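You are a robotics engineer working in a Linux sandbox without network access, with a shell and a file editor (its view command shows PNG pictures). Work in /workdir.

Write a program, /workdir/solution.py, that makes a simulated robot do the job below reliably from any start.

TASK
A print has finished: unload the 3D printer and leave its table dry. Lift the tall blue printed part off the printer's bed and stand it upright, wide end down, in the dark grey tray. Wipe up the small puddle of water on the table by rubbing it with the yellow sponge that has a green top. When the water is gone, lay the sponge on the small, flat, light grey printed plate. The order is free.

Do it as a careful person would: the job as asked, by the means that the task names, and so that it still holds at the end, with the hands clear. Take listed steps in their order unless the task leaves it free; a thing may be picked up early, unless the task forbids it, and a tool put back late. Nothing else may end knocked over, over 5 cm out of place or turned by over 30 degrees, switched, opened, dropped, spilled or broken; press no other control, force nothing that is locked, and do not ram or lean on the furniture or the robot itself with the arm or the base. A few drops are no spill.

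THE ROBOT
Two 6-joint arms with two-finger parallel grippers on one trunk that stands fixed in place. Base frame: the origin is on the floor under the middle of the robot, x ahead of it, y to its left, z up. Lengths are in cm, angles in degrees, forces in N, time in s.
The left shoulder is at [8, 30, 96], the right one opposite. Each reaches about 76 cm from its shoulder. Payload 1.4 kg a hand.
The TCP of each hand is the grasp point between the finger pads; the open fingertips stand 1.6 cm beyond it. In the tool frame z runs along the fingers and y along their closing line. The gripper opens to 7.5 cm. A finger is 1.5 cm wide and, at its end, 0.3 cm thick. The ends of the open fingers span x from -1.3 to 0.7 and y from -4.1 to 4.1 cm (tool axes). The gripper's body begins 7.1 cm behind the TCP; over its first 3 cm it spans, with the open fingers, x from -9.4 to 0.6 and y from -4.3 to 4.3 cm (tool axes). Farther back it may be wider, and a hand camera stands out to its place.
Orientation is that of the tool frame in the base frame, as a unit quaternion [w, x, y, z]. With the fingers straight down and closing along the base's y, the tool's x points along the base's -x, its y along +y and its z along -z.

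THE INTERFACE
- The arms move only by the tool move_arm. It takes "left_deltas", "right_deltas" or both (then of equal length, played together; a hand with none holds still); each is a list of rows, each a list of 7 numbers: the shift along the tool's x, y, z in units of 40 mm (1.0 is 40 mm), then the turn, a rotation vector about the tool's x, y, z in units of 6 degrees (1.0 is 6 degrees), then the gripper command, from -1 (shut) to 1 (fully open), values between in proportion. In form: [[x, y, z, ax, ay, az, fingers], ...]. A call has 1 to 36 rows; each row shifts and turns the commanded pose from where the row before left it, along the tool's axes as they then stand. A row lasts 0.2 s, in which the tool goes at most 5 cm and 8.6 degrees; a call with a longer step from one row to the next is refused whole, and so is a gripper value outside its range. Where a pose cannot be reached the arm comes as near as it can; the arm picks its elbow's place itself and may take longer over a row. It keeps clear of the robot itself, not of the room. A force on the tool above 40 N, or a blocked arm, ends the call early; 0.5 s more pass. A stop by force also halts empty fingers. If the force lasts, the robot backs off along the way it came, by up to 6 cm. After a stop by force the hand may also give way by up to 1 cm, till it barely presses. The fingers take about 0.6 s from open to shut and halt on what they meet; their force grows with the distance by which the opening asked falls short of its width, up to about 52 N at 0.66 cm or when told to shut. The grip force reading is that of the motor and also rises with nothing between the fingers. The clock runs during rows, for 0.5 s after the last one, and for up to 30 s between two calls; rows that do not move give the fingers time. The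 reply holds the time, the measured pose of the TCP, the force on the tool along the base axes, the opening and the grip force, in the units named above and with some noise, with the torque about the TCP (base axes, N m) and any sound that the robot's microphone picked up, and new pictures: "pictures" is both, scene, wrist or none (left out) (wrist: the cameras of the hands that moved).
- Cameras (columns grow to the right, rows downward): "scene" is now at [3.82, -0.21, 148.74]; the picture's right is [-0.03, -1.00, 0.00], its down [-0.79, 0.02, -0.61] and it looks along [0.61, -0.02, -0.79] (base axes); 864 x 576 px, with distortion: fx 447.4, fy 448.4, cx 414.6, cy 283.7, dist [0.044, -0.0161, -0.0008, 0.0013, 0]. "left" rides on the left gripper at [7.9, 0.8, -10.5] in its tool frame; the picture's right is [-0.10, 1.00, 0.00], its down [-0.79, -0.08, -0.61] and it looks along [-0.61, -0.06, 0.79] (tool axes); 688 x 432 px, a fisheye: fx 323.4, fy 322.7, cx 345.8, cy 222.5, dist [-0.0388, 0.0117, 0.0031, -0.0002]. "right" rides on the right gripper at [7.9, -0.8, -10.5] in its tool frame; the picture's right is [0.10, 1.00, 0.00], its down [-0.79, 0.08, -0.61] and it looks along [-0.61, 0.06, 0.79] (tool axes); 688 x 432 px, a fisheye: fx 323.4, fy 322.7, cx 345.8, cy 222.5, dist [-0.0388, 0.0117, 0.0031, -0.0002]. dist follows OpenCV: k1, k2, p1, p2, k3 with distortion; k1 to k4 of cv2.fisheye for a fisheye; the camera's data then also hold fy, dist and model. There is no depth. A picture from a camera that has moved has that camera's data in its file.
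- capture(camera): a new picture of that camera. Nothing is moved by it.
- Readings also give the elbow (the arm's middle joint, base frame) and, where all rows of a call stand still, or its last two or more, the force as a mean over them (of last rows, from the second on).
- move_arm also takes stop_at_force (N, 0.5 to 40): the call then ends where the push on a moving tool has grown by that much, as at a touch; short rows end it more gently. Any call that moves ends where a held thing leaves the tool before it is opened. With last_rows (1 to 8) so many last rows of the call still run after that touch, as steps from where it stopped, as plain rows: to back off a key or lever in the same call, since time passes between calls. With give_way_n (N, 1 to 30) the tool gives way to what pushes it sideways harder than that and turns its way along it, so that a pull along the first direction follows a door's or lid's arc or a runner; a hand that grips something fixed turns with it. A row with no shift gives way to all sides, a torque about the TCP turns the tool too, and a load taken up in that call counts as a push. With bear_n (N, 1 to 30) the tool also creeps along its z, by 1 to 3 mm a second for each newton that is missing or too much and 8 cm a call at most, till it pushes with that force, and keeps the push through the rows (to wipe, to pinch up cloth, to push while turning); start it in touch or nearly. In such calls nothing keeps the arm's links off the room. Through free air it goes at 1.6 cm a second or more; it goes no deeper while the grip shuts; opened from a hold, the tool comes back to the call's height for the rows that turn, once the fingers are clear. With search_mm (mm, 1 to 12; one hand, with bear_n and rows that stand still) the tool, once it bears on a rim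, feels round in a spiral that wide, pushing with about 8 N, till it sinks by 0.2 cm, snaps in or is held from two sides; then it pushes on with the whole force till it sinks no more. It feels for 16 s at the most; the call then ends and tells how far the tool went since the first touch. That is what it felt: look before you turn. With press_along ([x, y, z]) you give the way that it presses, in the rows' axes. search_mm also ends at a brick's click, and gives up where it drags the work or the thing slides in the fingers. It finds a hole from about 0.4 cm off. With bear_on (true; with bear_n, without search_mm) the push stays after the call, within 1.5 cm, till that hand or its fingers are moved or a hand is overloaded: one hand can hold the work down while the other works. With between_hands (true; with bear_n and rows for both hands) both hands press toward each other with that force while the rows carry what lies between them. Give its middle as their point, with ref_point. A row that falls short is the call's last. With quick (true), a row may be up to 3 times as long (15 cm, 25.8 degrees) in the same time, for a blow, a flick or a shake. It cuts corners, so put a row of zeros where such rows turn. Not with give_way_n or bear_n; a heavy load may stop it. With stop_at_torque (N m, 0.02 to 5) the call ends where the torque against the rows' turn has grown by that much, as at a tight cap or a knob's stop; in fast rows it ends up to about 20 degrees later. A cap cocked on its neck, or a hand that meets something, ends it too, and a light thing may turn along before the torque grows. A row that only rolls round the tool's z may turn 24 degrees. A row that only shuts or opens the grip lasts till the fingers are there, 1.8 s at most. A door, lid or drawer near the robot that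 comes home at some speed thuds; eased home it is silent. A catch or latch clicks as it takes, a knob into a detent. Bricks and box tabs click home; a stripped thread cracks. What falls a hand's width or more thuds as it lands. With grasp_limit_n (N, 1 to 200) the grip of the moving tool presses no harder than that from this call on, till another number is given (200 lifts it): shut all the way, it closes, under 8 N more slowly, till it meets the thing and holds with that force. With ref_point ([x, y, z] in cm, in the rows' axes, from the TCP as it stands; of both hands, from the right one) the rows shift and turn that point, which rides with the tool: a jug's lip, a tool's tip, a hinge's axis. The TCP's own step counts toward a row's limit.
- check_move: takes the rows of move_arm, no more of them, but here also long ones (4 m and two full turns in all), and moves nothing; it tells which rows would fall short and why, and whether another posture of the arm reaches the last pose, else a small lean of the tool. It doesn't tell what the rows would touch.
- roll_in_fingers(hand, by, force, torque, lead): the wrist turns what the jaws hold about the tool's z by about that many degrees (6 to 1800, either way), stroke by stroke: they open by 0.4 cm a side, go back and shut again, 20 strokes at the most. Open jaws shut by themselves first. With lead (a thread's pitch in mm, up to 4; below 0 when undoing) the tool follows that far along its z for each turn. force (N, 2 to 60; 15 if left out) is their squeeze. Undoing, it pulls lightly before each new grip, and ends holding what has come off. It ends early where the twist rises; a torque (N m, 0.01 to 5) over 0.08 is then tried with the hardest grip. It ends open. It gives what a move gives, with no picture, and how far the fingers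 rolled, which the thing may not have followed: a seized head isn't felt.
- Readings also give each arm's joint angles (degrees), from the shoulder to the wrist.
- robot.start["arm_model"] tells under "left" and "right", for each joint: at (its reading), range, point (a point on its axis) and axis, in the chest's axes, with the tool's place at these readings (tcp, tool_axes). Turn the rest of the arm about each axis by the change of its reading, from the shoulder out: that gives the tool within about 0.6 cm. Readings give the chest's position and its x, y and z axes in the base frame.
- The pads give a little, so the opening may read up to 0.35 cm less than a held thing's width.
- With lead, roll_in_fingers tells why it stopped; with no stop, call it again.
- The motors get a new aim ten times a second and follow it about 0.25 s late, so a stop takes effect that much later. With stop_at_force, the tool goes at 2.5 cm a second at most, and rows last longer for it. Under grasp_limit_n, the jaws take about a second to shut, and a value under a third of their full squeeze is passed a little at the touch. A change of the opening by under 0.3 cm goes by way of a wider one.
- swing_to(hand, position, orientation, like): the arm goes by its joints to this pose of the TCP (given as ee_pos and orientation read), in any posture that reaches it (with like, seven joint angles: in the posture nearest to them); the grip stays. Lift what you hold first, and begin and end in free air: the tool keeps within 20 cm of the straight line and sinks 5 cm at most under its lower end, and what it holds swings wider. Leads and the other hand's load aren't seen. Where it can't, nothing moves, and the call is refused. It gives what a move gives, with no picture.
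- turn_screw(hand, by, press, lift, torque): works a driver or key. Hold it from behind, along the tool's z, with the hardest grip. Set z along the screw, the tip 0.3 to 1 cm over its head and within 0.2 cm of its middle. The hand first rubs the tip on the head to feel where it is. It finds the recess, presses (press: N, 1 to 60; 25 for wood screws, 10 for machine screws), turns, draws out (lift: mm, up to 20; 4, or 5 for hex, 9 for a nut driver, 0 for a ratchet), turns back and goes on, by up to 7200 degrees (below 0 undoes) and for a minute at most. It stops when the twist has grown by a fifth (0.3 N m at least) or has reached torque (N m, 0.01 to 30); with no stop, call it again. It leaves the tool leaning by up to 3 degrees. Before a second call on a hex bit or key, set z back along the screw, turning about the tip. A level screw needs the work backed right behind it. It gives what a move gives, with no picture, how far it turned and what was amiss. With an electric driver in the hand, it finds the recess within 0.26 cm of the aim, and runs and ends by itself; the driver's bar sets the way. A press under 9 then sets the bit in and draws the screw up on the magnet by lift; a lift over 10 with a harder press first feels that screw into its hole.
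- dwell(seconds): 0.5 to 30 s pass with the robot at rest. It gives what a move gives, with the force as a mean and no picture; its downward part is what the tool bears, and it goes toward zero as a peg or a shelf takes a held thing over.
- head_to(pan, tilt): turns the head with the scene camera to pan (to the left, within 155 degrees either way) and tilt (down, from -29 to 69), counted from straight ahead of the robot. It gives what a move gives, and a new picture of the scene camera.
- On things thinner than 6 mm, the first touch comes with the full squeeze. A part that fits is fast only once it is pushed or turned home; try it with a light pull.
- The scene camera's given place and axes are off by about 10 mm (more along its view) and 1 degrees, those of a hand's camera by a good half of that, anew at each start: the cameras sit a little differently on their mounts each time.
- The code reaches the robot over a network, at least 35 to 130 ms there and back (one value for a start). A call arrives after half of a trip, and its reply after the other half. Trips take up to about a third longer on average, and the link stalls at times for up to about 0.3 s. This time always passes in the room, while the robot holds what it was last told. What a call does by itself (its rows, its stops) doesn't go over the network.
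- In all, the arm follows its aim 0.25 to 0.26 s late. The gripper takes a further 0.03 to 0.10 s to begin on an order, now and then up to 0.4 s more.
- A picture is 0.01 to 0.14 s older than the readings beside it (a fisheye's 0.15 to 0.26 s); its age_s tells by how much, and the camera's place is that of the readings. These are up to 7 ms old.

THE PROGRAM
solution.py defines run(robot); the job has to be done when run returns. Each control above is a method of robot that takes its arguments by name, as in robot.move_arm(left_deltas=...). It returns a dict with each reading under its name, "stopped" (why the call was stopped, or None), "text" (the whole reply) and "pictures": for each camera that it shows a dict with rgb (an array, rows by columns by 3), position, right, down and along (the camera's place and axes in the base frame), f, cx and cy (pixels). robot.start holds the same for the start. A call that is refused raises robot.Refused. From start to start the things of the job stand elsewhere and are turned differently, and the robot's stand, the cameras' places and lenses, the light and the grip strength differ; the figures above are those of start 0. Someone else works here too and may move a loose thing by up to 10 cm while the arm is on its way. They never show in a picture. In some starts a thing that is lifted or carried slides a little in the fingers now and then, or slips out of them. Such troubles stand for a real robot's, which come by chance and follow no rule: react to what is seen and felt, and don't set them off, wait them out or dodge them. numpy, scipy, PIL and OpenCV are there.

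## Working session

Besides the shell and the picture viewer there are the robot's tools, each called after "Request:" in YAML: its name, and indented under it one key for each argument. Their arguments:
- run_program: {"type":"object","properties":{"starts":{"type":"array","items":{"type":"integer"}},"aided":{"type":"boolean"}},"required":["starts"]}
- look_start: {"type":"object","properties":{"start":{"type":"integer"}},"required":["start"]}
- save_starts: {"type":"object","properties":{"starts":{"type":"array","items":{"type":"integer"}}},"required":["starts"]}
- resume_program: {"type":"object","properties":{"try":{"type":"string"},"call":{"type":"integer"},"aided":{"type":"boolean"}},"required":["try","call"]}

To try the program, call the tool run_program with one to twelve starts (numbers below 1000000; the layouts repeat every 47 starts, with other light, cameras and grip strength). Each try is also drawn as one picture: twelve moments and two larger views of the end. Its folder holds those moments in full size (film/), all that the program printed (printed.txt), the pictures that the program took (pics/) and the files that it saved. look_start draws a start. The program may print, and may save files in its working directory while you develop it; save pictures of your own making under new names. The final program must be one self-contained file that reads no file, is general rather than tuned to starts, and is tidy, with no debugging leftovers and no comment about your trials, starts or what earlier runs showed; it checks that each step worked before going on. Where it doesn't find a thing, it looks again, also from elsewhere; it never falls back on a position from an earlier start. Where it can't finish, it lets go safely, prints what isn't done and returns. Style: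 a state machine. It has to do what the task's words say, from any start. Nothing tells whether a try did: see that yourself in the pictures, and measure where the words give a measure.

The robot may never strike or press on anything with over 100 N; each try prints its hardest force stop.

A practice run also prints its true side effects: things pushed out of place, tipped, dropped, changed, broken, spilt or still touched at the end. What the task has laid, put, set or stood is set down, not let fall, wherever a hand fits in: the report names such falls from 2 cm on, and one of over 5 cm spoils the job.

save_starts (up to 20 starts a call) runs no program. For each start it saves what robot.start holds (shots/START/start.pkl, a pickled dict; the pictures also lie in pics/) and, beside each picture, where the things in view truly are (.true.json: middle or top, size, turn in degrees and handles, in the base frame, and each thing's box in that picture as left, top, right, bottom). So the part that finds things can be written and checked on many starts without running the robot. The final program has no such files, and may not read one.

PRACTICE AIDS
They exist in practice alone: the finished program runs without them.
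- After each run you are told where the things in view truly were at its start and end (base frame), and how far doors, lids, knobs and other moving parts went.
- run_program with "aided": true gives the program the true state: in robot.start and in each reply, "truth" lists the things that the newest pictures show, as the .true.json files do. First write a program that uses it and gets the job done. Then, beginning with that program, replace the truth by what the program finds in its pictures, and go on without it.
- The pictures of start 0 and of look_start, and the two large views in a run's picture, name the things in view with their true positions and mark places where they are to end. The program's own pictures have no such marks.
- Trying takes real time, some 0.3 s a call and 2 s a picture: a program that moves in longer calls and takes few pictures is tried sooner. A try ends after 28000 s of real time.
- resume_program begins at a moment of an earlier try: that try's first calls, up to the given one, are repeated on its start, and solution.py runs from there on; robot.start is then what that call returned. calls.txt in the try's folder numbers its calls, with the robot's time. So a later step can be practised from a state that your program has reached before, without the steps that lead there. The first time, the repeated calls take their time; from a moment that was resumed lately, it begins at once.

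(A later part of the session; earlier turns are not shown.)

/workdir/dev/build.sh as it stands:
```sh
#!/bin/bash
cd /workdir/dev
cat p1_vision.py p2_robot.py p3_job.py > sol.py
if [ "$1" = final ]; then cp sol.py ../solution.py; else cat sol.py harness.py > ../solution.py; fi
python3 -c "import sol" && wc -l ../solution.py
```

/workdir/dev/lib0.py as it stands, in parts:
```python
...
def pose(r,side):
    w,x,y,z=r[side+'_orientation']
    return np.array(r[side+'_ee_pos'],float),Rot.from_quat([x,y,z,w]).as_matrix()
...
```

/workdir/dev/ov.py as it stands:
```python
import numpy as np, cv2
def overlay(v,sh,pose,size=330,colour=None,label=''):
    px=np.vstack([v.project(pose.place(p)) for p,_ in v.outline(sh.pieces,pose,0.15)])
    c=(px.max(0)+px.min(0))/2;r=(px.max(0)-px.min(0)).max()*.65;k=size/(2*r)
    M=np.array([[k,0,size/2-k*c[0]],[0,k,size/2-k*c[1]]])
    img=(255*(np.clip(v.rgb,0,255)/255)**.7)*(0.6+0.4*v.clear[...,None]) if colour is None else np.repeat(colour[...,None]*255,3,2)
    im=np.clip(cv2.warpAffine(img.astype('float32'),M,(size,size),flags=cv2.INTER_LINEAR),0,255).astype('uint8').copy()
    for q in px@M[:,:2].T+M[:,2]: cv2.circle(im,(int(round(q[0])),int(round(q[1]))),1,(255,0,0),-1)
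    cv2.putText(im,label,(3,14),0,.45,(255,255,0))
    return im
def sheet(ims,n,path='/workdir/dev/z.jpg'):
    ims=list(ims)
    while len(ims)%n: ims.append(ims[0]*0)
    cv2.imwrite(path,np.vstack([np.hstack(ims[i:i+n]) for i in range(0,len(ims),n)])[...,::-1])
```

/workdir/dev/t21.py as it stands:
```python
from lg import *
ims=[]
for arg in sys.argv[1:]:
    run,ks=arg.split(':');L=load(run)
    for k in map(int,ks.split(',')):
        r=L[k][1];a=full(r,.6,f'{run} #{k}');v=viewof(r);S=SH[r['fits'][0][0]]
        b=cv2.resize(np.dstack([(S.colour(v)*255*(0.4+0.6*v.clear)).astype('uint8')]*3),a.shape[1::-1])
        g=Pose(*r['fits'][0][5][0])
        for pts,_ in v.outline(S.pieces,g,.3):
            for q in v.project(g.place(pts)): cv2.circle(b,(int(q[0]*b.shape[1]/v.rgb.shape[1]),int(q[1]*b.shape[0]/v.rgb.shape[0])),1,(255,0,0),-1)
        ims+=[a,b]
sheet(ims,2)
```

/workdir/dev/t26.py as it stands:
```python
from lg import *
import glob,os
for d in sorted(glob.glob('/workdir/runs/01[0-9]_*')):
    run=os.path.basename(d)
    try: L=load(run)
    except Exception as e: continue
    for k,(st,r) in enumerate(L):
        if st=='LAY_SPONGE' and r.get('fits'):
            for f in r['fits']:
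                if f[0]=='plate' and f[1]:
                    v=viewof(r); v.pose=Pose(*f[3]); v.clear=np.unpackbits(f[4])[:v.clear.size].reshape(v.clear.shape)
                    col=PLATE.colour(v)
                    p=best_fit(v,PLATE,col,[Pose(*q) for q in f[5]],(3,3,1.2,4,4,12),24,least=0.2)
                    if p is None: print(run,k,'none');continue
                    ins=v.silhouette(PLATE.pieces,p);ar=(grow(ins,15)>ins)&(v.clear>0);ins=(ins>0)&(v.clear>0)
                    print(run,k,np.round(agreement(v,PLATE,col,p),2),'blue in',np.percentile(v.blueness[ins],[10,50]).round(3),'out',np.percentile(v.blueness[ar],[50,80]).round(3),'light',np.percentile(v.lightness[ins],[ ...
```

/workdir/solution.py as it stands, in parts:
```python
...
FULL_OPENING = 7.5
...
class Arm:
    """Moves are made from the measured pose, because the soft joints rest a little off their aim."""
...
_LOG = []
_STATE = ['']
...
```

Request:
run_program:
  starts: [47,48,53,54]
  aided: true

```text
start 47: the program ran to its end; ended at 219 s after 141 calls; force stops 0; side effects: none; picture: runs/020_start47/film.png
truly, at the start (base frame, cm): blue printed part middle [76.0, 33.9, 105.8], turned -90.0 degrees; finished parts tray middle [57.8, 9.9, 91.4], turned 7.0 degrees; sponge middle [41.1, -19.2, 91.6]; grey printed plate middle [36.7, -6.5, 90.7], turned 63.0 degrees; hex key middle [60.0, 44.0, 90.2], turned -78.0 degrees; bed cleaner spray trigger middle [60.5, -56.7, 108.0], turned to -0.0 degrees (shut 0.0, open 20.0); bed cleaner spray middle [62.0, -54.0, 101.2], turned 60.0 degrees; pliers middle [42.2, 69.9, 90.8], turned -90.0 degrees; heat key middle [70.4, 9.3, 103.0], slid to -0.0 (shut 0.0, open 0.3); print key middle [70.4, 9.3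, 106.1], slid to -0.0 (shut 0.0, open 0.3)
truly, at the end (base frame, cm): blue printed part middle [57.9, 9.8, 97.3], turned -126.0 degrees; finished parts tray middle [57.8, 9.9, 91.4], turned 7.0 degrees; sponge middle [37.1, -6.7, 93.0]; grey printed plate middle [36.9, -6.3, 90.7], turned 63.0 degrees; pliers middle [42.2, 69.9, 90.8], turned -90.0 degrees; bed cleaner spray trigger middle [60.5, -56.7, 108.0], turned to -0.0 degrees (shut 0.0, open 20.0); bed cleaner spray middle [62.0, -54.0, 101.2], turned 60.0 degrees; hex key middle [60.0, 44.0, 90.2], turned -78.0 degrees; printed gear middle [60.0, 70.0, 90.8], turned -90.0 degrees
truly, parts that move: bed cleaner spray trigger turns from 0 (shut) to 20 (open) degrees: -0 at the start, -0 to -0 on the way, -0 at the end; heat key slides from 0 (shut) to 3 (open) mm: -0 at the start, -0 to -0 on the way, -0 at the end; print key slides from 0 (shut) to 3 (open) mm: -0 at the start, -0 to -0 on the way, -0 at the end; bed key slides from 0 (shut) to 3 (open) mm: -0 at the start, -0 to -0 on the way, -0 at the end; printer power switch turns from -14 (shut) to 14 (open) degrees: 14 at the start, 14 to 14 on the way, 14 at the end; print bed slides from 0 (shut) to 170 (open) mm: 170 at the start, 170 to 170 on the way, 170 at the end; head cable chain slides from 0 (shut) to 55 (open) mm: 0 at the start, 0 to 0 on the way, 0 at the end; stop key slides from 0 (shut) to 3 (open) mm: -0 at the start, -0 to -0 on the way, -0 at the end
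blue p [ 0.1 -0.1  5.9] 0; sponge [-0.3 -0.4  2.3] ; PREPARE SURVEY APPROACH_PART GRASP_PART LIFT_PART 
INJECT put down
 PUT_DOWN SURVEY APPROACH_PART GRASP_PART LIFT_PART SET_PART SURVEY GRASP_SPONGE CHECK_WATER WIPE CHECK_WATER 
INJECT plate by [7.3  6.84 0.  ]
 LAY_SPONGE 
LAY_SPONGE failed: the hand camera does not show the plate where the head has seen it
 RECOVER CHECK_WATER LAY_SPONGE SURVEY 
The job is done.

start 48: the program ran to its end; ended at 233 s after 145 calls; force stops 0; side effects: none; picture: runs/020_start48/film.png
truly, at the start (base frame, cm): blue printed part middle [81.0, 28.9, 105.8], turned -90.0 degrees; finished parts tray middle [62.5, 18.6, 91.4], turned 62.0 degrees; sponge middle [47.6, -24.7, 91.6]; grey printed plate middle [40.7, -4.8, 90.7], turned 125.0 degrees; hex key middle [65.0, 39.0, 90.2], turned -78.0 degrees; scrap tub middle [68.0, -32.0, 93.5], turned -90.0 degrees; pliers middle [47.2, 64.9, 90.8], turned -90.0 degrees
truly, at the end (base frame, cm): blue printed part middle [63.3, 18.6, 97.3], turned -106.0 degrees; finished parts tray middle [62.5, 18.6, 91.4], turned 62.0 degrees; sponge middle [40.5, -3.7, 93.0]; grey printed plate middle [40.7, -4.8, 90.7], turned 125.0 degrees; pliers middle [47.2, 64.9, 90.8], turned -90.0 degrees; bed cleaner spray trigger middle [65.5, -61.7, 108.0], turned to -0.0 degrees (shut 0.0, open 20.0)
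truly, parts that move: bed cleaner spray trigger turns from 0 (shut) to 20 (open) degrees: -0 at the start, -0 to -0 on the way, -0 at the end; print bed slides from 0 (shut) to 170 (open) mm: 170 at the start, 170 to 170 on the way, 170 at the end; head cable chain slides from 0 (shut) to 55 (open) mm: 0 at the start, 0 to 0 on the way, 0 at the end; print key slides from 0 (shut) to 3 (open) mm: -0 at the start, -0 to -0 on the way, -0 at the end; heat key slides from 0 (shut) to 3 (open) mm: -0 at the start, -0 to -0 on the way, -0 at the end; bed key slides from 0 (shut) to 3 (open) mm: -0 at the start, -0 to -0 on the way, -0 at the end; printer power switch turns from -14 (shut) to 14 (open) degrees: 14 at the start, 14 to 14 on the way, 14 at the end; printer gantry slides from 0 (shut) to 168 (open) mm: 0 at the start, 0 to 0.1 on the way, 0.1 at the end
blue p [ 0.4 -0.7  5.9] 0; sponge [ 1.  -0.5  2.3] ; PREPARE SURVEY APPROACH_PART GRASP_PART LIFT_PART 
INJECT put down
 PUT_DOWN SURVEY APPROACH_PART GRASP_PART LIFT_PART SET_PART SURVEY GRASP_SPONGE CHECK_WATER WIPE CHECK_WATER 
INJECT plate by [-0.69 -9.98  0.  ]
 LAY_SPONGE 
LAY_SPONGE failed: the hand camera does not show the plate where the head has seen it
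 RECOVER CHECK_WATER LAY_SPONGE SURVEY 
The job is done.

start 53: the program ran to its end; ended at 242 s after 149 calls; force stops 0; side effects: none; picture: runs/020_start53/film.png
truly, at the start (base frame, cm): blue printed part middle [81.0, 28.9, 105.8], turned -90.0 degrees; finished parts tray middle [65.7, 7.6, 91.4], turned 96.0 degrees; sponge middle [53.0, -31.7, 91.6]; grey printed plate middle [43.9, -2.3, 90.7], turned 82.0 degrees; hex key middle [65.0, 39.0, 90.2], turned -78.0 degrees; scrap tub middle [68.0, -32.0, 93.5], turned -90.0 degrees; pliers middle [47.2, 64.9, 90.8], turned -90.0 degrees
truly, at the end (base frame, cm): blue printed part middle [66.1, 7.6, 97.3], turned -113.0 degrees; finished parts tray middle [65.7, 7.6, 91.4], turned 96.0 degrees; sponge middle [44.0, -2.3, 93.0]; grey printed plate middle [43.9, -2.3, 90.7], turned 82.0 degrees; pliers middle [47.2, 64.9, 90.8], turned -90.0 degrees; bed cleaner spray trigger middle [65.5, -61.7, 108.0], turned to -0.0 degrees (shut 0.0, open 20.0)
truly, parts that move: bed cleaner spray trigger turns from 0 (shut) to 20 (open) degrees: -0 at the start, -0 to -0 on the way, -0 at the end; print bed slides from 0 (shut) to 170 (open) mm: 170 at the start, 170 to 170 on the way, 170 at the end; head cable chain slides from 0 (shut) to 55 (open) mm: 0 at the start, 0 to 0 on the way, 0 at the end; print key slides from 0 (shut) to 3 (open) mm: -0 at the start, -0 to -0 on the way, -0 at the end; heat key slides from 0 (shut) to 3 (open) mm: -0 at the start, -0 to -0 on the way, -0 at the end; bed key slides from 0 (shut) to 3 (open) mm: -0 at the start, -0 to -0 on the way, -0 at the end; printer power switch turns from -14 (shut) to 14 (open) degrees: 14 at the start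, 14 to 14 on the way, 14 at the end; stop key slides from 0 (shut) to 3 (open) mm: -0 at the start, -0 to -0 on the way, -0 at the end
blue p [-0.  -0.4  5.9] 0; sponge [ 0.  -0.1  2.3] ; PREPARE SURVEY APPROACH_PART GRASP_PART LIFT_PART 
INJECT put down
 PUT_DOWN SURVEY APPROACH_PART GRASP_PART LIFT_PART SET_PART SURVEY GRASP_SPONGE CHECK_WATER WIPE CHECK_WATER 
INJECT plate by [1.37 9.91 0.  ]
 LAY_SPONGE 
LAY_SPONGE failed: the hand camera does not show the plate where the head has seen it
 RECOVER CHECK_WATER LAY_SPONGE SURVEY 
The job is done.

start 54: the program ran to its end; ended at 219 s after 147 calls; force stops 0; side effects: none; picture: runs/020_start54/film.png
truly, at the start (base frame, cm): blue printed part middle [76.0, 23.9, 105.8], turned -90.0 degrees; finished parts tray middle [58.4, 7.3, 91.4], turned 76.0 degrees; sponge middle [48.6, -37.0, 91.6]; grey printed plate middle [35.8, -19.0, 90.7], turned 37.0 degrees; hex key middle [60.0, 34.0, 90.2], turned -78.0 degrees; pliers middle [42.2, 59.9, 90.8], turned -90.0 degrees; printed test cube middle [63.5, 51.0, 91.0], turned 21.0 degrees; scrap tub middle [63.0, -37.0, 93.5], turned -90.0 degrees; bed cleaner spray trigger middle [60.5, -66.7, 108.0], turned to -0.0 degrees (shut 0.0, open 20.0); bed cleaner spray middle [62.0, -64.0, 101.2], turned 60.0 degrees; printed gear middle [60.0, 60.0, 90.8], turned -90.0 degrees
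truly, at the end (base frame, cm): blue printed part middle [58.9, 7.2, 97.3], turned -114.0 degrees; finished parts tray middle [58.4, 7.3, 91.4], turned 76.0 degrees; sponge middle [36.6, -18.3, 93.0]; grey printed plate middle [35.9, -19.0, 90.7], turned 37.0 degrees; pliers middle [42.2, 59.9, 90.8], turned -90.0 degrees; bed cleaner spray trigger middle [60.5, -66.7, 108.0], turned to -0.0 degrees (shut 0.0, open 20.0); bed cleaner spray middle [62.0, -64.0, 101.2], turned 60.0 degrees; printed gear middle [60.0, 60.0, 90.8], turned -90.0 degrees
truly, parts that move: bed cleaner spray trigger turns from 0 (shut) to 20 (open) degrees: -0 at the start, -0 to -0 on the way, -0 at the end; print bed slides from 0 (shut) to 170 (open) mm: 170 at the start, 170 to 170 on the way, 170 at the end; head cable chain slides from 0 (shut) to 55 (open) mm: 0 at the start, 0 to 0 on the way, 0 at the end; print key slides from 0 (shut) to 3 (open) mm: -0 at the start, -0 to -0 on the way, -0 at the end; heat key slides from 0 (shut) to 3 (open) mm: -0 at the start, -0 to -0 on the way, -0 at the end; bed key slides from 0 (shut) to 3 (open) mm: -0 at the start, -0 to -0 on the way, -0 at the end; printer gantry slides from 0 (shut) to 168 (open) mm: 0 at the start, 0 to 0.1 on the way, 0.1 at the end; printer power switch turns from -14 (shut) to 14 (open) degrees: 14 at the start, 14 to 14 on the way, 14 at the end
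blue p [ 0.  -0.5  5.9] 0; sponge [1.  0.1 2.3] ; PREPARE SURVEY APPROACH_PART GRASP_PART LIFT_PART 
INJECT put down
 PUT_DOWN SURVEY APPROACH_PART GRASP_PART LIFT_PART SET_PART SURVEY GRASP_SPONGE CHECK_WATER WIPE CHECK_WATER 
INJECT plate by [1.37 9.91 0.  ]
 LAY_SPONGE 
LAY_SPONGE failed: the hand camera does not show the plate where the head has seen it
 RECOVER CHECK_WATER LAY_SPONGE SURVEY 
The job is done.
```

```bash
cd /workdir/dev; cat > inject3.py <<'E'


# ======== fault injection (development only): the sponge leaves the fingers once
_done = set()
_play = Arm.play
def _play_drop(self, steps, **options):
    steps = np.asarray(steps, float)
    if self.side == 'right' and self.holding and 'drop' not in _done and len(steps) >= 5 and np.abs(steps).max() > 0:
        mode = ('CHECK_WATER', 'WIPE', 'LAY_SPONGE')[int(round(abs(_LOG[0][1]['left_ee_pos'][0]) * 100)) % 3]
        if _STATE[0] == mode and (mode != 'WIPE' or len(steps) > 20):
            _done.add('drop'); print('INJECT drop in', mode)
            k = 4 if mode == 'WIPE' else len(steps) // 2
            _play(self, steps[:k])
            self.opening = FULL_OPENING; _play(self, steps[k:k + 3])
            if mode == 'WIPE':
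                _play(self, [np.r_[-2 * self.pose.axes[2], 0, 0, 0]] * 2)
            self.opening = 0
            return _play(self, np.vstack([steps[k + 3:], np.zeros((3, 6))]))
    return _play(self, steps, **options)
Arm.play = _play_drop
E
./build.sh; cat inject3.py >> ../solution.py; python3 -c "import sys; sys.path.insert(0,'/workdir'); import solution"
```

```text
1480 ../solution.py
```

Request:
run_program:
  starts: [55,56,57,59,60]
  aided: true

```text
start 55: the program ran to its end; ended at 172 s after 111 calls; force stops 0; side effects: none; picture: runs/021_start55/film.png
truly, at the start (base frame, cm): blue printed part middle [76.0, 23.9, 105.8], turned -90.0 degrees; finished parts tray middle [56.2, 7.5, 91.4], turned 97.0 degrees; sponge middle [51.8, -35.9, 91.6]; grey printed plate middle [33.8, -9.1, 90.7], turned 93.0 degrees; hex key middle [60.0, 34.0, 90.2], turned -78.0 degrees; pliers middle [42.2, 59.9, 90.8], turned -90.0 degrees; printed test cube middle [63.5, 51.0, 91.0], turned 21.0 degrees; scrap tub middle [63.0, -37.0, 93.5], turned -90.0 degrees; bed cleaner spray trigger middle [60.5, -66.7, 108.0], turned to -0.0 degrees (shut 0.0, open 20.0); bed cleaner spray middle [62.0, -64.0, 101.2], turned 60.0 degrees; printed gear middle [60.0, 60.0, 90.8], turned -90.0 degrees
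truly, at the end (base frame, cm): blue printed part middle [56.4, 7.1, 97.3], turned -109.0 degrees; finished parts tray middle [56.2, 7.5, 91.4], turned 97.0 degrees; sponge middle [34.1, -9.9, 93.0]; grey printed plate middle [33.1, -9.1, 90.7], turned 93.0 degrees; pliers middle [42.2, 59.9, 90.8], turned -90.0 degrees; printed gear middle [60.0, 60.0, 90.8], turned -90.0 degrees; bed cleaner spray trigger middle [60.5, -66.7, 108.0], turned to -0.0 degrees (shut 0.0, open 20.0); bed cleaner spray middle [62.0, -64.0, 101.2], turned 60.0 degrees; printed test cube middle [63.5, 51.0, 91.0], turned 21.0 degrees; failed print middle [59.1, 77.2, 91.3], turned -16.0 degrees
truly, parts that move: bed cleaner spray trigger turns from 0 (shut) to 20 (open) degrees: -0 at the start, -0 to -0 on the way, -0 at the end; print bed slides from 0 (shut) to 170 (open) mm: 170 at the start, 170 to 170 on the way, 170 at the end; head cable chain slides from 0 (shut) to 55 (open) mm: 0 at the start, 0 to 0 on the way, 0 at the end; print key slides from 0 (shut) to 3 (open) mm: -0 at the start, -0 to -0 on the way, -0 at the end; heat key slides from 0 (shut) to 3 (open) mm: -0 at the start, -0 to -0 on the way, -0 at the end; bed key slides from 0 (shut) to 3 (open) mm: -0 at the start, -0 to -0 on the way, -0 at the end; printer gantry slides from 0 (shut) to 168 (open) mm: 0 at the start, 0 to 0.1 on the way, 0.1 at the end; printer power switch turns from -14 (shut) to 14 (open) degrees: 14 at the start, 14 to 14 on the way, 14 at the end
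blue p [-0.4 -0.1  5.9] 0; sponge [-0.9 -1.   2.3] ; part-ok GRASP_SPONGE CHECK_WATER WIPE 
INJECT drop in WIPE
 CHECK_WATER LAY_SPONGE SURVEY 
The job is done.

start 56: the program ran to its end; ended at 199 s after 121 calls; force stops 0; side effects: none; picture: runs/021_start56/film.png
truly, at the start (base frame, cm): blue printed part middle [81.0, 23.9, 105.8], turned -90.0 degrees; finished parts tray middle [66.3, -2.9, 91.4], turned 88.0 degrees; sponge middle [57.0, -31.5, 91.6]; grey printed plate middle [41.9, -5.2, 90.7], turned 26.0 degrees; hex key middle [65.0, 34.0, 90.2], turned -78.0 degrees; pliers middle [47.2, 59.9, 90.8], turned -90.0 degrees; scrap tub middle [68.0, -37.0, 93.5], turned -90.0 degrees; printed test cube middle [68.5, 51.0, 91.0], turned 21.0 degrees
truly, at the end (base frame, cm): blue printed part middle [66.5, -0.8, 97.3], turned -112.0 degrees; finished parts tray middle [66.3, -2.9, 91.4], turned 88.0 degrees; sponge middle [42.1, -4.4, 93.0]; grey printed plate middle [41.8, -4.4, 90.7], turned 26.0 degrees; pliers middle [47.2, 59.9, 90.8], turned -90.0 degrees
truly, parts that move: print bed slides from 0 (shut) to 170 (open) mm: 170 at the start, 170 to 170 on the way, 170 at the end; head cable chain slides from 0 (shut) to 55 (open) mm: 0 at the start, 0 to 0 on the way, 0 at the end; print key slides from 0 (shut) to 3 (open) mm: -0 at the start, -0 to -0 on the way, -0 at the end; printer gantry slides from 0 (shut) to 168 (open) mm: 0 at the start, 0 to 0.1 on the way, 0.1 at the end; heat key slides from 0 (shut) to 3 (open) mm: -0 at the start, -0 to -0 on the way, -0 at the end; bed key slides from 0 (shut) to 3 (open) mm: -0 at the start, -0 to -0 on the way, -0 at the end; bed cable chain slides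 from 0 (shut) to 85 (open) mm: 85 at the start, 85 to 85 on the way, 85 at the end; printer power switch turns from -14 (shut) to 14 (open) degrees: 14 at the start, 14 to 14 on the way, 14 at the end
blue p [ 2.1 -0.1  5.9] 0; sponge [ 0.3 -0.1  2.3] ; part-ok GRASP_SPONGE CHECK_WATER WIPE 
INJECT drop in WIPE
 CHECK_WATER LAY_SPONGE SURVEY 
The job is done.

start 57: the program ran to its end; ended at 256 s after 166 calls; force stops 0; side effects: none; picture: runs/021_start57/film.png
truly, at the start (base frame, cm): blue printed part middle [81.0, 28.9, 105.8], turned -90.0 degrees; finished parts tray middle [63.1, 10.0, 91.4], turned 171.0 degrees; sponge middle [45.0, -38.7, 91.6]; grey printed plate middle [43.6, 3.4, 90.7], turned -100.0 degrees; hex key middle [65.0, 39.0, 90.2], turned -78.0 degrees; scrap tub middle [68.0, -32.0, 93.5], turned -90.0 degrees; pliers middle [47.2, 64.9, 90.8], turned -90.0 degrees
truly, at the end (base frame, cm): blue printed part middle [60.9, 10.5, 97.3], turned -109.0 degrees; finished parts tray middle [63.1, 10.0, 91.4], turned 171.0 degrees; sponge middle [47.0, 1.9, 93.0]; grey printed plate middle [47.2, 3.4, 90.7], turned -99.0 degrees; pliers middle [47.2, 64.9, 90.8], turned -90.0 degrees; bed cleaner spray trigger middle [65.5, -61.7, 108.0], turned to -0.0 degrees (shut 0.0, open 20.0)
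truly, parts that move: bed cleaner spray trigger turns from 0 (shut) to 20 (open) degrees: -0 at the start, -0 to -0 on the way, -0 at the end; print bed slides from 0 (shut) to 170 (open) mm: 170 at the start, 170 to 170 on the way, 170 at the end; head cable chain slides from 0 (shut) to 55 (open) mm: 0 at the start, 0 to 0 on the way, 0 at the end; print key slides from 0 (shut) to 3 (open) mm: -0 at the start, -0 to -0 on the way, -0 at the end; printer gantry slides from 0 (shut) to 168 (open) mm: 0 at the start, 0 to 0.1 on the way, 0.1 at the end; heat key slides from 0 (shut) to 3 (open) mm: -0 at the start, -0 to -0 on the way, -0 at the end; bed key slides from 0 (shut) to 3 (open) mm: -0 at the start, -0 to -0 on the way, -0 at the end; bed cable chain slides from 0 (shut) to 85 (open) mm: 85 at the start, 85 to 85 on the way, 85 at the end
blue p [ 2.3 -0.1  5.9] 0; sponge [1.5 0.  2.3] ; part-ok GRASP_SPONGE CHECK_WATER WIPE CHECK_WATER LAY_SPONGE 
INJECT drop in LAY_SPONGE
 
MOVED grey printed plate [44.1, 3.8, 90.7] -> [47.2, 3.6, 90.7] yaw -99.0 -> -99.0 at #114
 SURVEY GRASP_SPONGE CHECK_WATER LAY_SPONGE 
LAY_SPONGE failed: the hand camera does not show the plate where the head has seen it
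 RECOVER CHECK_WATER LAY_SPONGE SURVEY 
The job is done.

start 59: the program ran to its end; ended at 197 s after 126 calls; force stops 0; side effects: none; picture: runs/021_start59/film.png
truly, at the start (base frame, cm): blue printed part middle [81.0, 28.9, 105.8], turned -90.0 degrees; finished parts tray middle [67.5, 12.5, 91.4], turned 89.0 degrees; sponge middle [49.7, -28.5, 91.6]; grey printed plate middle [49.9, 3.2, 90.7], turned 57.0 degrees; hex key middle [65.0, 39.0, 90.2], turned -78.0 degrees; scrap tub middle [68.0, -32.0, 93.5], turned -90.0 degrees; pliers middle [47.2, 64.9, 90.8], turned -90.0 degrees
truly, at the end (base frame, cm): blue printed part middle [68.0, 13.0, 97.3], turned -104.0 degrees; finished parts tray middle [67.5, 12.5, 91.4], turned 89.0 degrees; sponge middle [49.8, 3.0, 93.0]; grey printed plate middle [50.0, 3.3, 90.7], turned 57.0 degrees; pliers middle [47.2, 64.9, 90.8], turned -90.0 degrees; bed cleaner spray trigger middle [65.5, -61.7, 108.0], turned to -0.0 degrees (shut 0.0, open 20.0)
truly, parts that move: bed cleaner spray trigger turns from 0 (shut) to 20 (open) degrees: -0 at the start, -0 to -0 on the way, -0 at the end; print bed slides from 0 (shut) to 170 (open) mm: 170 at the start, 170 to 170 on the way, 170 at the end; print key slides from 0 (shut) to 3 (open) mm: -0 at the start, -0 to -0 on the way, -0 at the end; heat key slides from 0 (shut) to 3 (open) mm: -0 at the start, -0 to -0 on the way, -0 at the end; bed key slides from 0 (shut) to 3 (open) mm: -0 at the start, -0 to -0 on the way, -0 at the end; head cable chain slides from 0 (shut) to 55 (open) mm: 0 at the start, 0 to 0 on the way, 0 at the end; printer power switch turns from -14 (shut) to 14 (open) degrees: 14 at the start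, 14 to 14 on the way, 14 at the end; stop key slides from 0 (shut) to 3 (open) mm: -0 at the start, -0 to -0 on the way, -0 at the end
blue p [ 0.5 -0.5  5.9] 0; sponge [-0.4  0.   2.3] ; part-ok GRASP_SPONGE CHECK_WATER WIPE 
INJECT drop in WIPE
 CHECK_WATER LAY_SPONGE SURVEY 
The job is done.

start 60: the program ran to its end; ended at 174 s after 107 calls; force stops 0; side effects: none; picture: runs/021_start60/film.png
truly, at the start (base frame, cm): blue printed part middle [76.0, 23.9, 105.8], turned -90.0 degrees; finished parts tray middle [60.4, 7.4, 91.4], turned 97.0 degrees; sponge middle [50.4, -39.8, 91.6]; grey printed plate middle [40.7, -9.6, 90.7], turned -43.0 degrees; hex key middle [60.0, 34.0, 90.2], turned -78.0 degrees; pliers middle [42.2, 59.9, 90.8], turned -90.0 degrees; printed test cube middle [63.5, 51.0, 91.0], turned 21.0 degrees; scrap tub middle [63.0, -37.0, 93.5], turned -90.0 degrees; bed cleaner spray trigger middle [60.5, -66.7, 108.0], turned to -0.0 degrees (shut 0.0, open 20.0); bed cleaner spray middle [62.0, -64.0, 101.2], turned 60.0 degrees; printed gear middle [60.0, 60.0, 90.8], turned -90.0 degrees
truly, at the end (base frame, cm): blue printed part middle [60.8, 7.9, 97.3], turned -108.0 degrees; finished parts tray middle [60.4, 7.4, 91.4], turned 97.0 degrees; sponge middle [42.7, -10.5, 93.0]; grey printed plate middle [40.5, -9.9, 90.7], turned -43.0 degrees; pliers middle [42.2, 59.9, 90.8], turned -90.0 degrees; printed gear middle [60.0, 60.0, 90.8], turned -90.0 degrees; bed cleaner spray trigger middle [60.5, -66.7, 108.0], turned to -0.0 degrees (shut 0.0, open 20.0); bed cleaner spray middle [62.0, -64.0, 101.2], turned 60.0 degrees; printed test cube middle [63.5, 51.0, 91.0], turned 21.0 degrees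; failed print middle [59.1, 77.2, 91.3], turned -16.0 degrees
truly, parts that move: bed cleaner spray trigger turns from 0 (shut) to 20 (open) degrees: -0 at the start, -0 to -0 on the way, -0 at the end; print bed slides from 0 (shut) to 170 (open) mm: 170 at the start, 170 to 170 on the way, 170 at the end; head cable chain slides from 0 (shut) to 55 (open) mm: 0 at the start, 0 to 0 on the way, 0 at the end; print key slides from 0 (shut) to 3 (open) mm: -0 at the start, -0 to -0 on the way, -0 at the end; heat key slides from 0 (shut) to 3 (open) mm: -0 at the start, -0 to -0 on the way, -0 at the end; bed key slides from 0 (shut) to 3 (open) mm: -0 at the start, -0 to -0 on the way, -0 at the end; printer power switch turns from -14 (shut) to 14 (open) degrees: 14 at the start, 14 to 14 on the way, 14 at the end; printer gantry slides from 0 (shut) to 168 (open) mm: 0 at the start, 0 to 0.1 on the way, 0.1 at the end
blue p [ 0.4 -0.5  5.9] 0; sponge [2.  1.1 2.3] ; part-ok GRASP_SPONGE CHECK_WATER WIPE 
INJECT drop in WIPE
 CHECK_WATER LAY_SPONGE SURVEY 
The job is done.
```

```bash
cd /workdir; awk '/INJECT drop/{f=1} f' runs/021_start57/trace.txt | grep -v "fit blue\|fit tray" | cut -c1-150 | head -64; for s in 55 56 59 60; do awk '/INJECT drop/{f=1} f' runs/021_start$s/trace.txt | grep "fit sponge hand\|held at\|touch " | cut -c1-150; echo; done
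```

```text
INJECT drop in LAY_SPONGE
  #97 t=155.4 r n=7 d=21.4 at=[ 38.89 -20.61 101.88] hd=32 lean=44.1 w=3.53 F=[0.5, -0.9, 0.9]  
  #98 t=156.5 r n=3 d=9.4 at=[ 36.38 -11.43 100.78] hd=52 lean=43.7 w=7.5 F=[-2.0, -2.3, -1.3]  
  #99 t=158.6 r n=7 d=12.5 at=[ 33.86   0.72 100.73] hd=80 lean=44.0 w=4.63 F=[1.6, -0.3, 0.5]  
  #100 t=159.4 r n=1 d=0.0 at=[ 33.89   0.69 100.73] hd=80 lean=44.0 w=3.43 F=[-1.0, -0.7, 0.1] PIC 
    fit sponge hand: NONE of 1 truth [37.3, -19.0, 91.6]  
    fit plate hand: mid [43.99  5.82 92.6 ] yaw 80 tilt [ 4.2 -3.5] agr 0.95/0.85 truth [43.6, 3.4, 90.7] -100.0 0
  #101 t=161.4 r n=6 d=10.0 at=[ 43.06   4.63 101.6 ] hd=80 lean=44.6 w=0.0 F=[-9.4, -5.7, -4.6]  
    touch_down to [43.23  4.16 95.47]
  #102 t=162.2 r n=1 d=0.5 at=[ 43.25   4.39 101.58] hd=80 lean=44.5 w=0.0 F=[-5.4, -3.8, -2.8]  
  #103 t=163.6 r n=4 d=3.0 at=[43.28  4.18 98.21] hd=80 lean=43.6 w=0.0 F=[2.0, 0.9, 2.0]  
  #104 t=164.3 r n=1 d=0.6 at=[43.23  4.2  97.5 ] hd=80 lean=43.5 w=0.0 F=[1.8, 0.9, 2.0]  
  #105 t=165.1 r n=1 d=0.6 at=[43.26  4.19 96.94] hd=80 lean=43.6 w=0.0 F=[2.4, 1.9, 1.3]  
  #106 t=165.9 r n=1 d=0.6 at=[43.37  4.29 96.49] hd=80 lean=43.8 w=0.0 F=[1.1, 1.1, 1.0]  
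  #107 t=166.6 r n=1 d=0.6 at=[43.3   4.24 95.97] hd=80 lean=43.7 w=0.0 F=[0.1, -0.2, 0.5]  
  #108 t=167.4 r n=1 d=0.6 at=[43.35  4.23 95.47] hd=80 lean=43.9 w=0.0 F=[3.0, 3.3, 1.6]  
  #109 t=168.2 r n=1 d=0.6 at=[43.34  4.17 94.84] hd=80 lean=43.8 w=0.0 F=[2.2, 2.0, 3.1]  
  #110 t=168.9 r n=1 d=0.6 at=[43.37  4.25 94.51] hd=80 lean=44.1 w=0.0 F=[-1.7, -1.9, 0.2]  
  #111 t=169.7 r n=1 d=0.6 at=[43.61  4.59 94.5 ] hd=80 lean=45.5 w=0.0 F=[4.1, 3.1, 4.7]  
    touch -0.97 above expected, height_error 0.63
  #112 t=170.5 r n=1 d=0.6 at=[43.59  4.58 94.52] hd=80 lean=45.4 w=0.0 F=[-1.3, -0.1, 0.0]  
  #113 t=172.1 r n=4 d=0.0 at=[43.5   4.57 94.54] hd=81 lean=45.4 w=1.0 F=[-1.3, -0.7, 0.0]  
MOVED grey printed plate [44.1, 3.8, 90.7] -> [47.2, 3.6, 90.7] yaw -99.0 -> -99.0 at #114
  #114 t=173.8 r n=4 d=0.0 at=[43.44  4.75 94.75] hd=81 lean=46.0 w=7.5 F=[3.4, 2.4, 3.1]  
  #115 t=175.2 r n=4 d=7.0 at=[42.39 -0.51 98.16] hd=80 lean=43.4 w=7.5 F=[0.5, 1.7, -0.4]  
    held at [ 2.   -0.06  2.42] lean 44.3
== SURVEY
  #116 t=176.4 r n=3 d=3.8 at=[ 42.48  -0.67 102.81] hd=80 lean=43.9 w=7.5 F=[-4.2, -2.0, -3.4]  
  #117 t=180.9 r n=20 d=46.1 at=[ 21.39 -56.25 102.81] hd=-59 lean=20.4 w=7.5 F=[-0.9, 4.5, -2.3]  
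  #118 t=182.0 head_to {'pan': 0, 'tilt': 47}
    fit sponge head: mid [ 37.7  -18.46  91.6 ] yaw 36 tilt [-0. -0.] agr 0.89/1.00 truth [37.3, -19.0, 91.6]  
    fit plate head: mid [47.24  3.81 90.7 ] yaw 81 tilt [-0.  0.] agr 0.92/1.00 truth [47.1, 3.4, 90.7] -99.0 0
    water None ['the sponge does not lie on the plate'] headcorr [0.32 1.12 0.34] [-1.38  0.45  0.82]
== GRASP_SPONGE
  #119 t=186.3 r n=14 d=31.9 at=[ 32.65 -22.29 102.54] hd=35 lean=31.7 w=7.5 F=[-2.6, -0.6, -1.4]  
  #120 t=187.0 r n=1 d=0.0 at=[ 32.65 -22.28 102.54] hd=35 lean=31.7 w=7.5 F=[-1.3, -0.2, -2.0] PIC 
    fit sponge hand: mid [ 37.57 -19.    93.66] yaw 35 tilt [-1.3 -1.8] agr 0.97/1.00 truth [37.3, -19.0, 91.6]  
  #121 t=189.3 r n=7 d=5.2 at=[ 35.33 -20.17  98.93] hd=36 lean=32.7 w=7.5 F=[1.8, -1.7, 1.9]  
  #122 t=190.1 r n=1 d=0.6 at=[ 35.14 -20.3   98.29] hd=35 lean=31.9 w=7.5 F=[-1.5, -1.3, -1.0]  
  #123 t=190.8 r n=1 d=0.0 at=[ 35.14 -20.29  98.29] hd=35 lean=31.9 w=7.5 F=[-1.1, -0.6, 0.2] PIC 
    fit sponge hand: mid [ 37.31 -18.68  93.19] yaw 35 tilt [-0.8 -2.6] agr 0.96/1.00 truth [37.3, -19.0, 91.6]  
  #124 t=191.9 r n=1 d=0.4 at=[ 34.99 -20.21  97.87] hd=35 lean=31.7 w=7.5 F=[-0.2, 0.0, -0.2]  
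  #125 t=192.7 r n=1 d=0.0 at=[ 34.98 -20.18  97.87] hd=35 lean=31.7 w=7.5 F=[1.5, 0.5, 0.6] PIC 
    fit sponge hand: mid [ 37.29 -18.68  93.21] yaw 35 tilt [-0.7 -2.7] agr 0.96/1.00 truth [37.3, -19.0, 91.6]  
  #126 t=193.8 r n=1 d=0.7 at=[ 35.25 -19.87  97.52] hd=35 lean=32.5 w=7.5 F=[2.0, -1.1, 2.4]  
  #127 t=194.8 r n=2 d=1.0 at=[ 35.4  -19.6   96.52] hd=35 lean=31.7 w=7.5 F=[-0.9, -1.8, 0.6]  
  #128 t=195.8 r n=2 d=1.0 at=[ 36.08 -19.45  95.83] hd=35 lean=32.1 w=7.5 F=[-2.6, 0.1, 1.0]  
  #129 t=197.1 r n=4 d=2.5 at=[ 37.14 -18.71  93.79] hd=35 lean=32.3 w=7.5 F=[-1.0, 0.0, 2.2]  
  #130 t=201.7 r n=8 d=0.0 at=[ 37.21 -18.61  93.75] hd=35 lean=32.4 w=3.9 F=[-0.3, -1.7, 2.5]  
  #131 t=203.1 r n=4 d=6.0 at=[ 34.24 -20.45  97.83] hd=35 lean=30.8 w=3.56 F=[-0.1, 1.8, -2.4]  
  #132 t=203.8 r n=1 d=0.0 at=[ 34.24 -20.45  97.84] hd=35 lean=30.8 w=3.56 F=[-0.1, 1.4, -1.6] PIC 
    fit sponge hand: mid [ 34.5  -20.24  95.84] yaw 35 tilt [-0.5  1.5] agr 0.89/0.68 truth [34.4, -20.7, 95.3]  
    held at [1.59 0.01 3.25] lean 32.3
== CHECK_WATER
  #133 t=205.1 r n=3 d=4.2 at=[ 34.26 -20.74 102.27] hd=35 lean=31.1 w=3.56 F=[-1.8, 0.9, -3.1]  
  #134 t=207.6 r n=8 d=22.3 at=[ 43.03 -41.55 103.5 ] hd=-14 lean=33.1 w=3.56 F=[-1.6, 0.9, -1.3]  
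  #135 t=208.3 r n=1 d=0.0 at=[ 43.04 -41.55 103.5 ] hd=-14 lean=33.1 w=3.56 F=[-3.6, 1.4, -2.6] PIC 
    fit sponge hand: mid [ 43.48 -41.61 101.53] yaw -14 tilt [ 0.5 -0.9] agr 0.87/0.68 truth [43.5, -40.9, 101.0]  
  #136 t=209.5 head_to {'pan': 0, 'tilt': 47}
    fit plate head: mid [47.01  3.67 90.7 ] yaw 81 tilt [-0.  0.] agr 0.93/1.00 truth [47.1, 3.4, 90.7] -99.0 0
    water None  headcorr [ 0.3   1.2  -0.34] [-1.38  0.56  0.65]
    held at [1.56 0.03 3.24] lean 32.3
== LAY_SPONGE
  #137 t=213.7 r n=15 d=42.6 at=[ 37.81   3.47 100.77] hd=62 lean=32.2 w=3.56 F=[-5.1, -5.4, -4.0]  
    held at [ 1.42 -0.19  2.37] lean 33.9
    fit sponge hand: mid [ 44.47 -42.16 100.95] yaw -15 tilt [-0.1  1.1] agr 0.81/0.55 truth [43.9, -41.8, 101.1]  
    held at [0.52 0.16 3.2 ] lean 33.9
    fit sponge hand: mid [ 24.98 -13.52  98.95] yaw 93 tilt [-0.2 -0.9] agr 0.84/0.55 truth [25.3, -14.6, 99.1]  
    touch -1.03 above expected, height_error 0.40
    held at [0.48 0.06 3.25] lean 33.9

    held at [ 1.95 -0.01  3.04] lean 36.0
    fit sponge hand: mid [ 43.75 -41.83 101.96] yaw -15 tilt [-0.   0.5] agr 0.86/0.48 truth [44.1, -42.0, 102.0]  
    held at [0.74 0.1  2.04] lean 36.0
    fit sponge hand: mid [ 42.04 -15.5   99.09] yaw 25 tilt [0.1 0.3] agr 0.86/0.47 truth [42.4, -15.4, 99.1]  
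    touch -0.28 above expected, height_error 0.49
    held at [0.73 0.03 2.01] lean 36.0

    held at [1.58 0.02 2.44] lean 33.8
    fit sponge hand: mid [ 43.55 -41.88 102.04] yaw -15 tilt [0.3 0.8] agr 0.85/0.55 truth [43.7, -42.0, 102.2]  
    held at [1.06 0.05 1.86] lean 33.8
    fit sponge hand: mid [39.98  4.35 99.36] yaw 57 tilt [ 0.3 -0.7] agr 0.88/0.54 truth [39.9, 4.3, 99.4]  
    fit sponge hand: mid [ 46.93  -1.83 104.14] yaw 57 tilt [-0.  -0.2] agr 0.87/0.54 truth [46.8, -1.7, 104.3]  
    touch 0.82 above expected, height_error 0.31
    held at [0.93 0.   2.05] lean 33.8

    held at [1.57 0.08 2.47] lean 31.8
    fit sponge hand: NONE of 1 truth [44.9, -42.2, 101.9]  
    held at [1.57 0.08 2.47] lean 31.8
    fit sponge hand: NONE of 1 truth [32.4, -15.4, 99.7]  
    touch -0.93 above expected, height_error 0.23
    held at [1.57 0.08 2.47] lean 31.8
```

```bash
cd /workdir/dev; python3 lg.py .45 021_start57:LAY_SPONGE 021_start55:LAY_SPONGE 021_start56:LAY_SPONGE 021_start59:LAY_SPONGE 021_start60:LAY_SPONGE
```

```text
(no output)
```

View /workdir/dev/z.jpg

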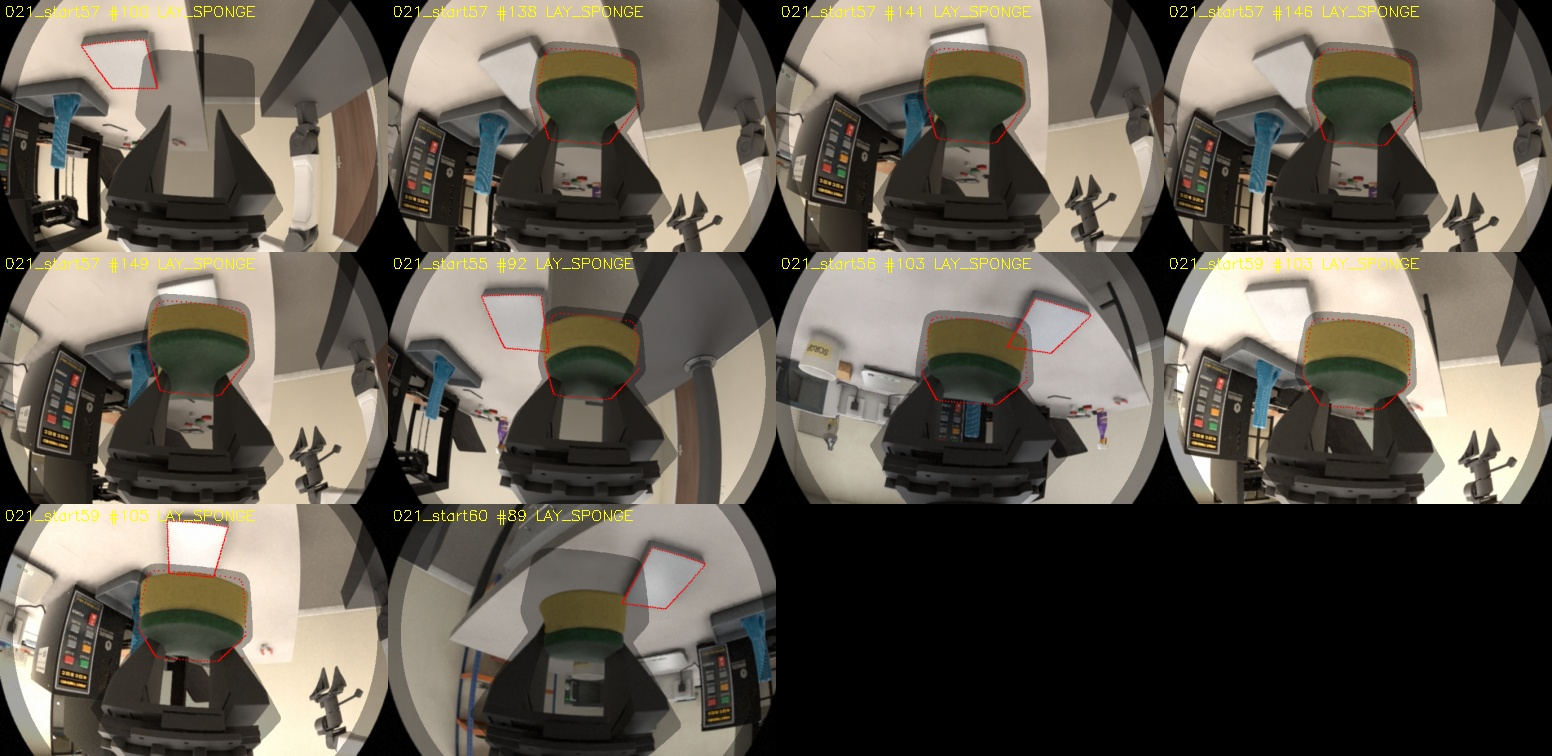

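```bash
cd /workdir/dev; sed -i "s#runs/01\[0-9\]_\*#runs/02[0-9]_*#" t26.py; python3 t26.py; python3 t21.py 021_start57:138,146 021_start59:103 2>&1 | tail -3; grep -n "fit plate hand: NONE" ../runs/018*/trace.txt
```

```text
020_start47 117 [0.58 0.9 ] blue in [-0.02  0.09] out [-0.01  0.  ] light [-0.12 -0.03] [-0.02]
020_start47 119 [0.9  0.96] blue in [0.09 0.1 ] out [0.   0.03] light [-0.1  -0.07] [-0.12]
020_start47 125 [0.96 0.83] blue in [0.08 0.09] out [-0.01 -0.  ] light [-0.09 -0.04] [-0.07]
020_start48 125 [0.96 0.69] blue in [0.09 0.1 ] out [-0.    0.03] light [-0.07  0.  ] [-0.13]
020_start48 131 [0.94 0.9 ] blue in [0.09 0.1 ] out [-0.    0.03] light [-0.05 -0.02] [-0.14]
020_start53 129 [0.91 0.87] blue in [0.07 0.1 ] out [-0.    0.02] light [-0.02  0.02] [-0.14]
020_start53 134 [0.95 0.88] blue in [0.09 0.1 ] out [-0.    0.03] light [-0.03  0.  ] [-0.09]
020_start54 121 none
020_start54 123 [0.95 0.8 ] blue in [0.09 0.1 ] out [0.01 0.06] light [-0.07 -0.02] [-0.12]
020_start54 129 [0.94 0.92] blue in [0.09 0.1 ] out [0.01 0.03] light [-0.1  -0.04] [-0.07]
021_start55 92 [0.94 0.94] blue in [0.1 0.1] out [0.   0.03] light [-0.07 -0.03] [-0.15]
021_start56 103 [0.94 0.82] blue in [0.1 0.1] out [0.01 0.06] light [-0.08  0.02] [-0.35]
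021_start57 100 [0.95 0.85] blue in [0.09 0.09] out [-0.01  0.01] light [-0.05 -0.02] [-0.18]
021_start57 138 [0.72 0.71] blue in [0.05 0.06] out [-0.04 -0.01] light [-0.04 -0.01] [-0.67]
021_start57 141 none
021_start57 146 [0.71 0.74] blue in [0.05 0.06] out [-0.04 -0.01] light [-0.04 -0.01] [-0.66]
021_start57 149 none
021_start59 103 [0.77 0.89] blue in [0.07 0.09] out [-0.01  0.05] light [-0.02  0.04] [-0.34]
021_start59 105 [0.95 0.84] blue in [0.1  0.13] out [-0.    0.02] light [0.05 0.11] [-0.23]
021_start60 89 [0.93 0.81] blue in [0.09 0.1 ] out [0.01 0.05] light [-0.05  0.04] [-0.13]
```

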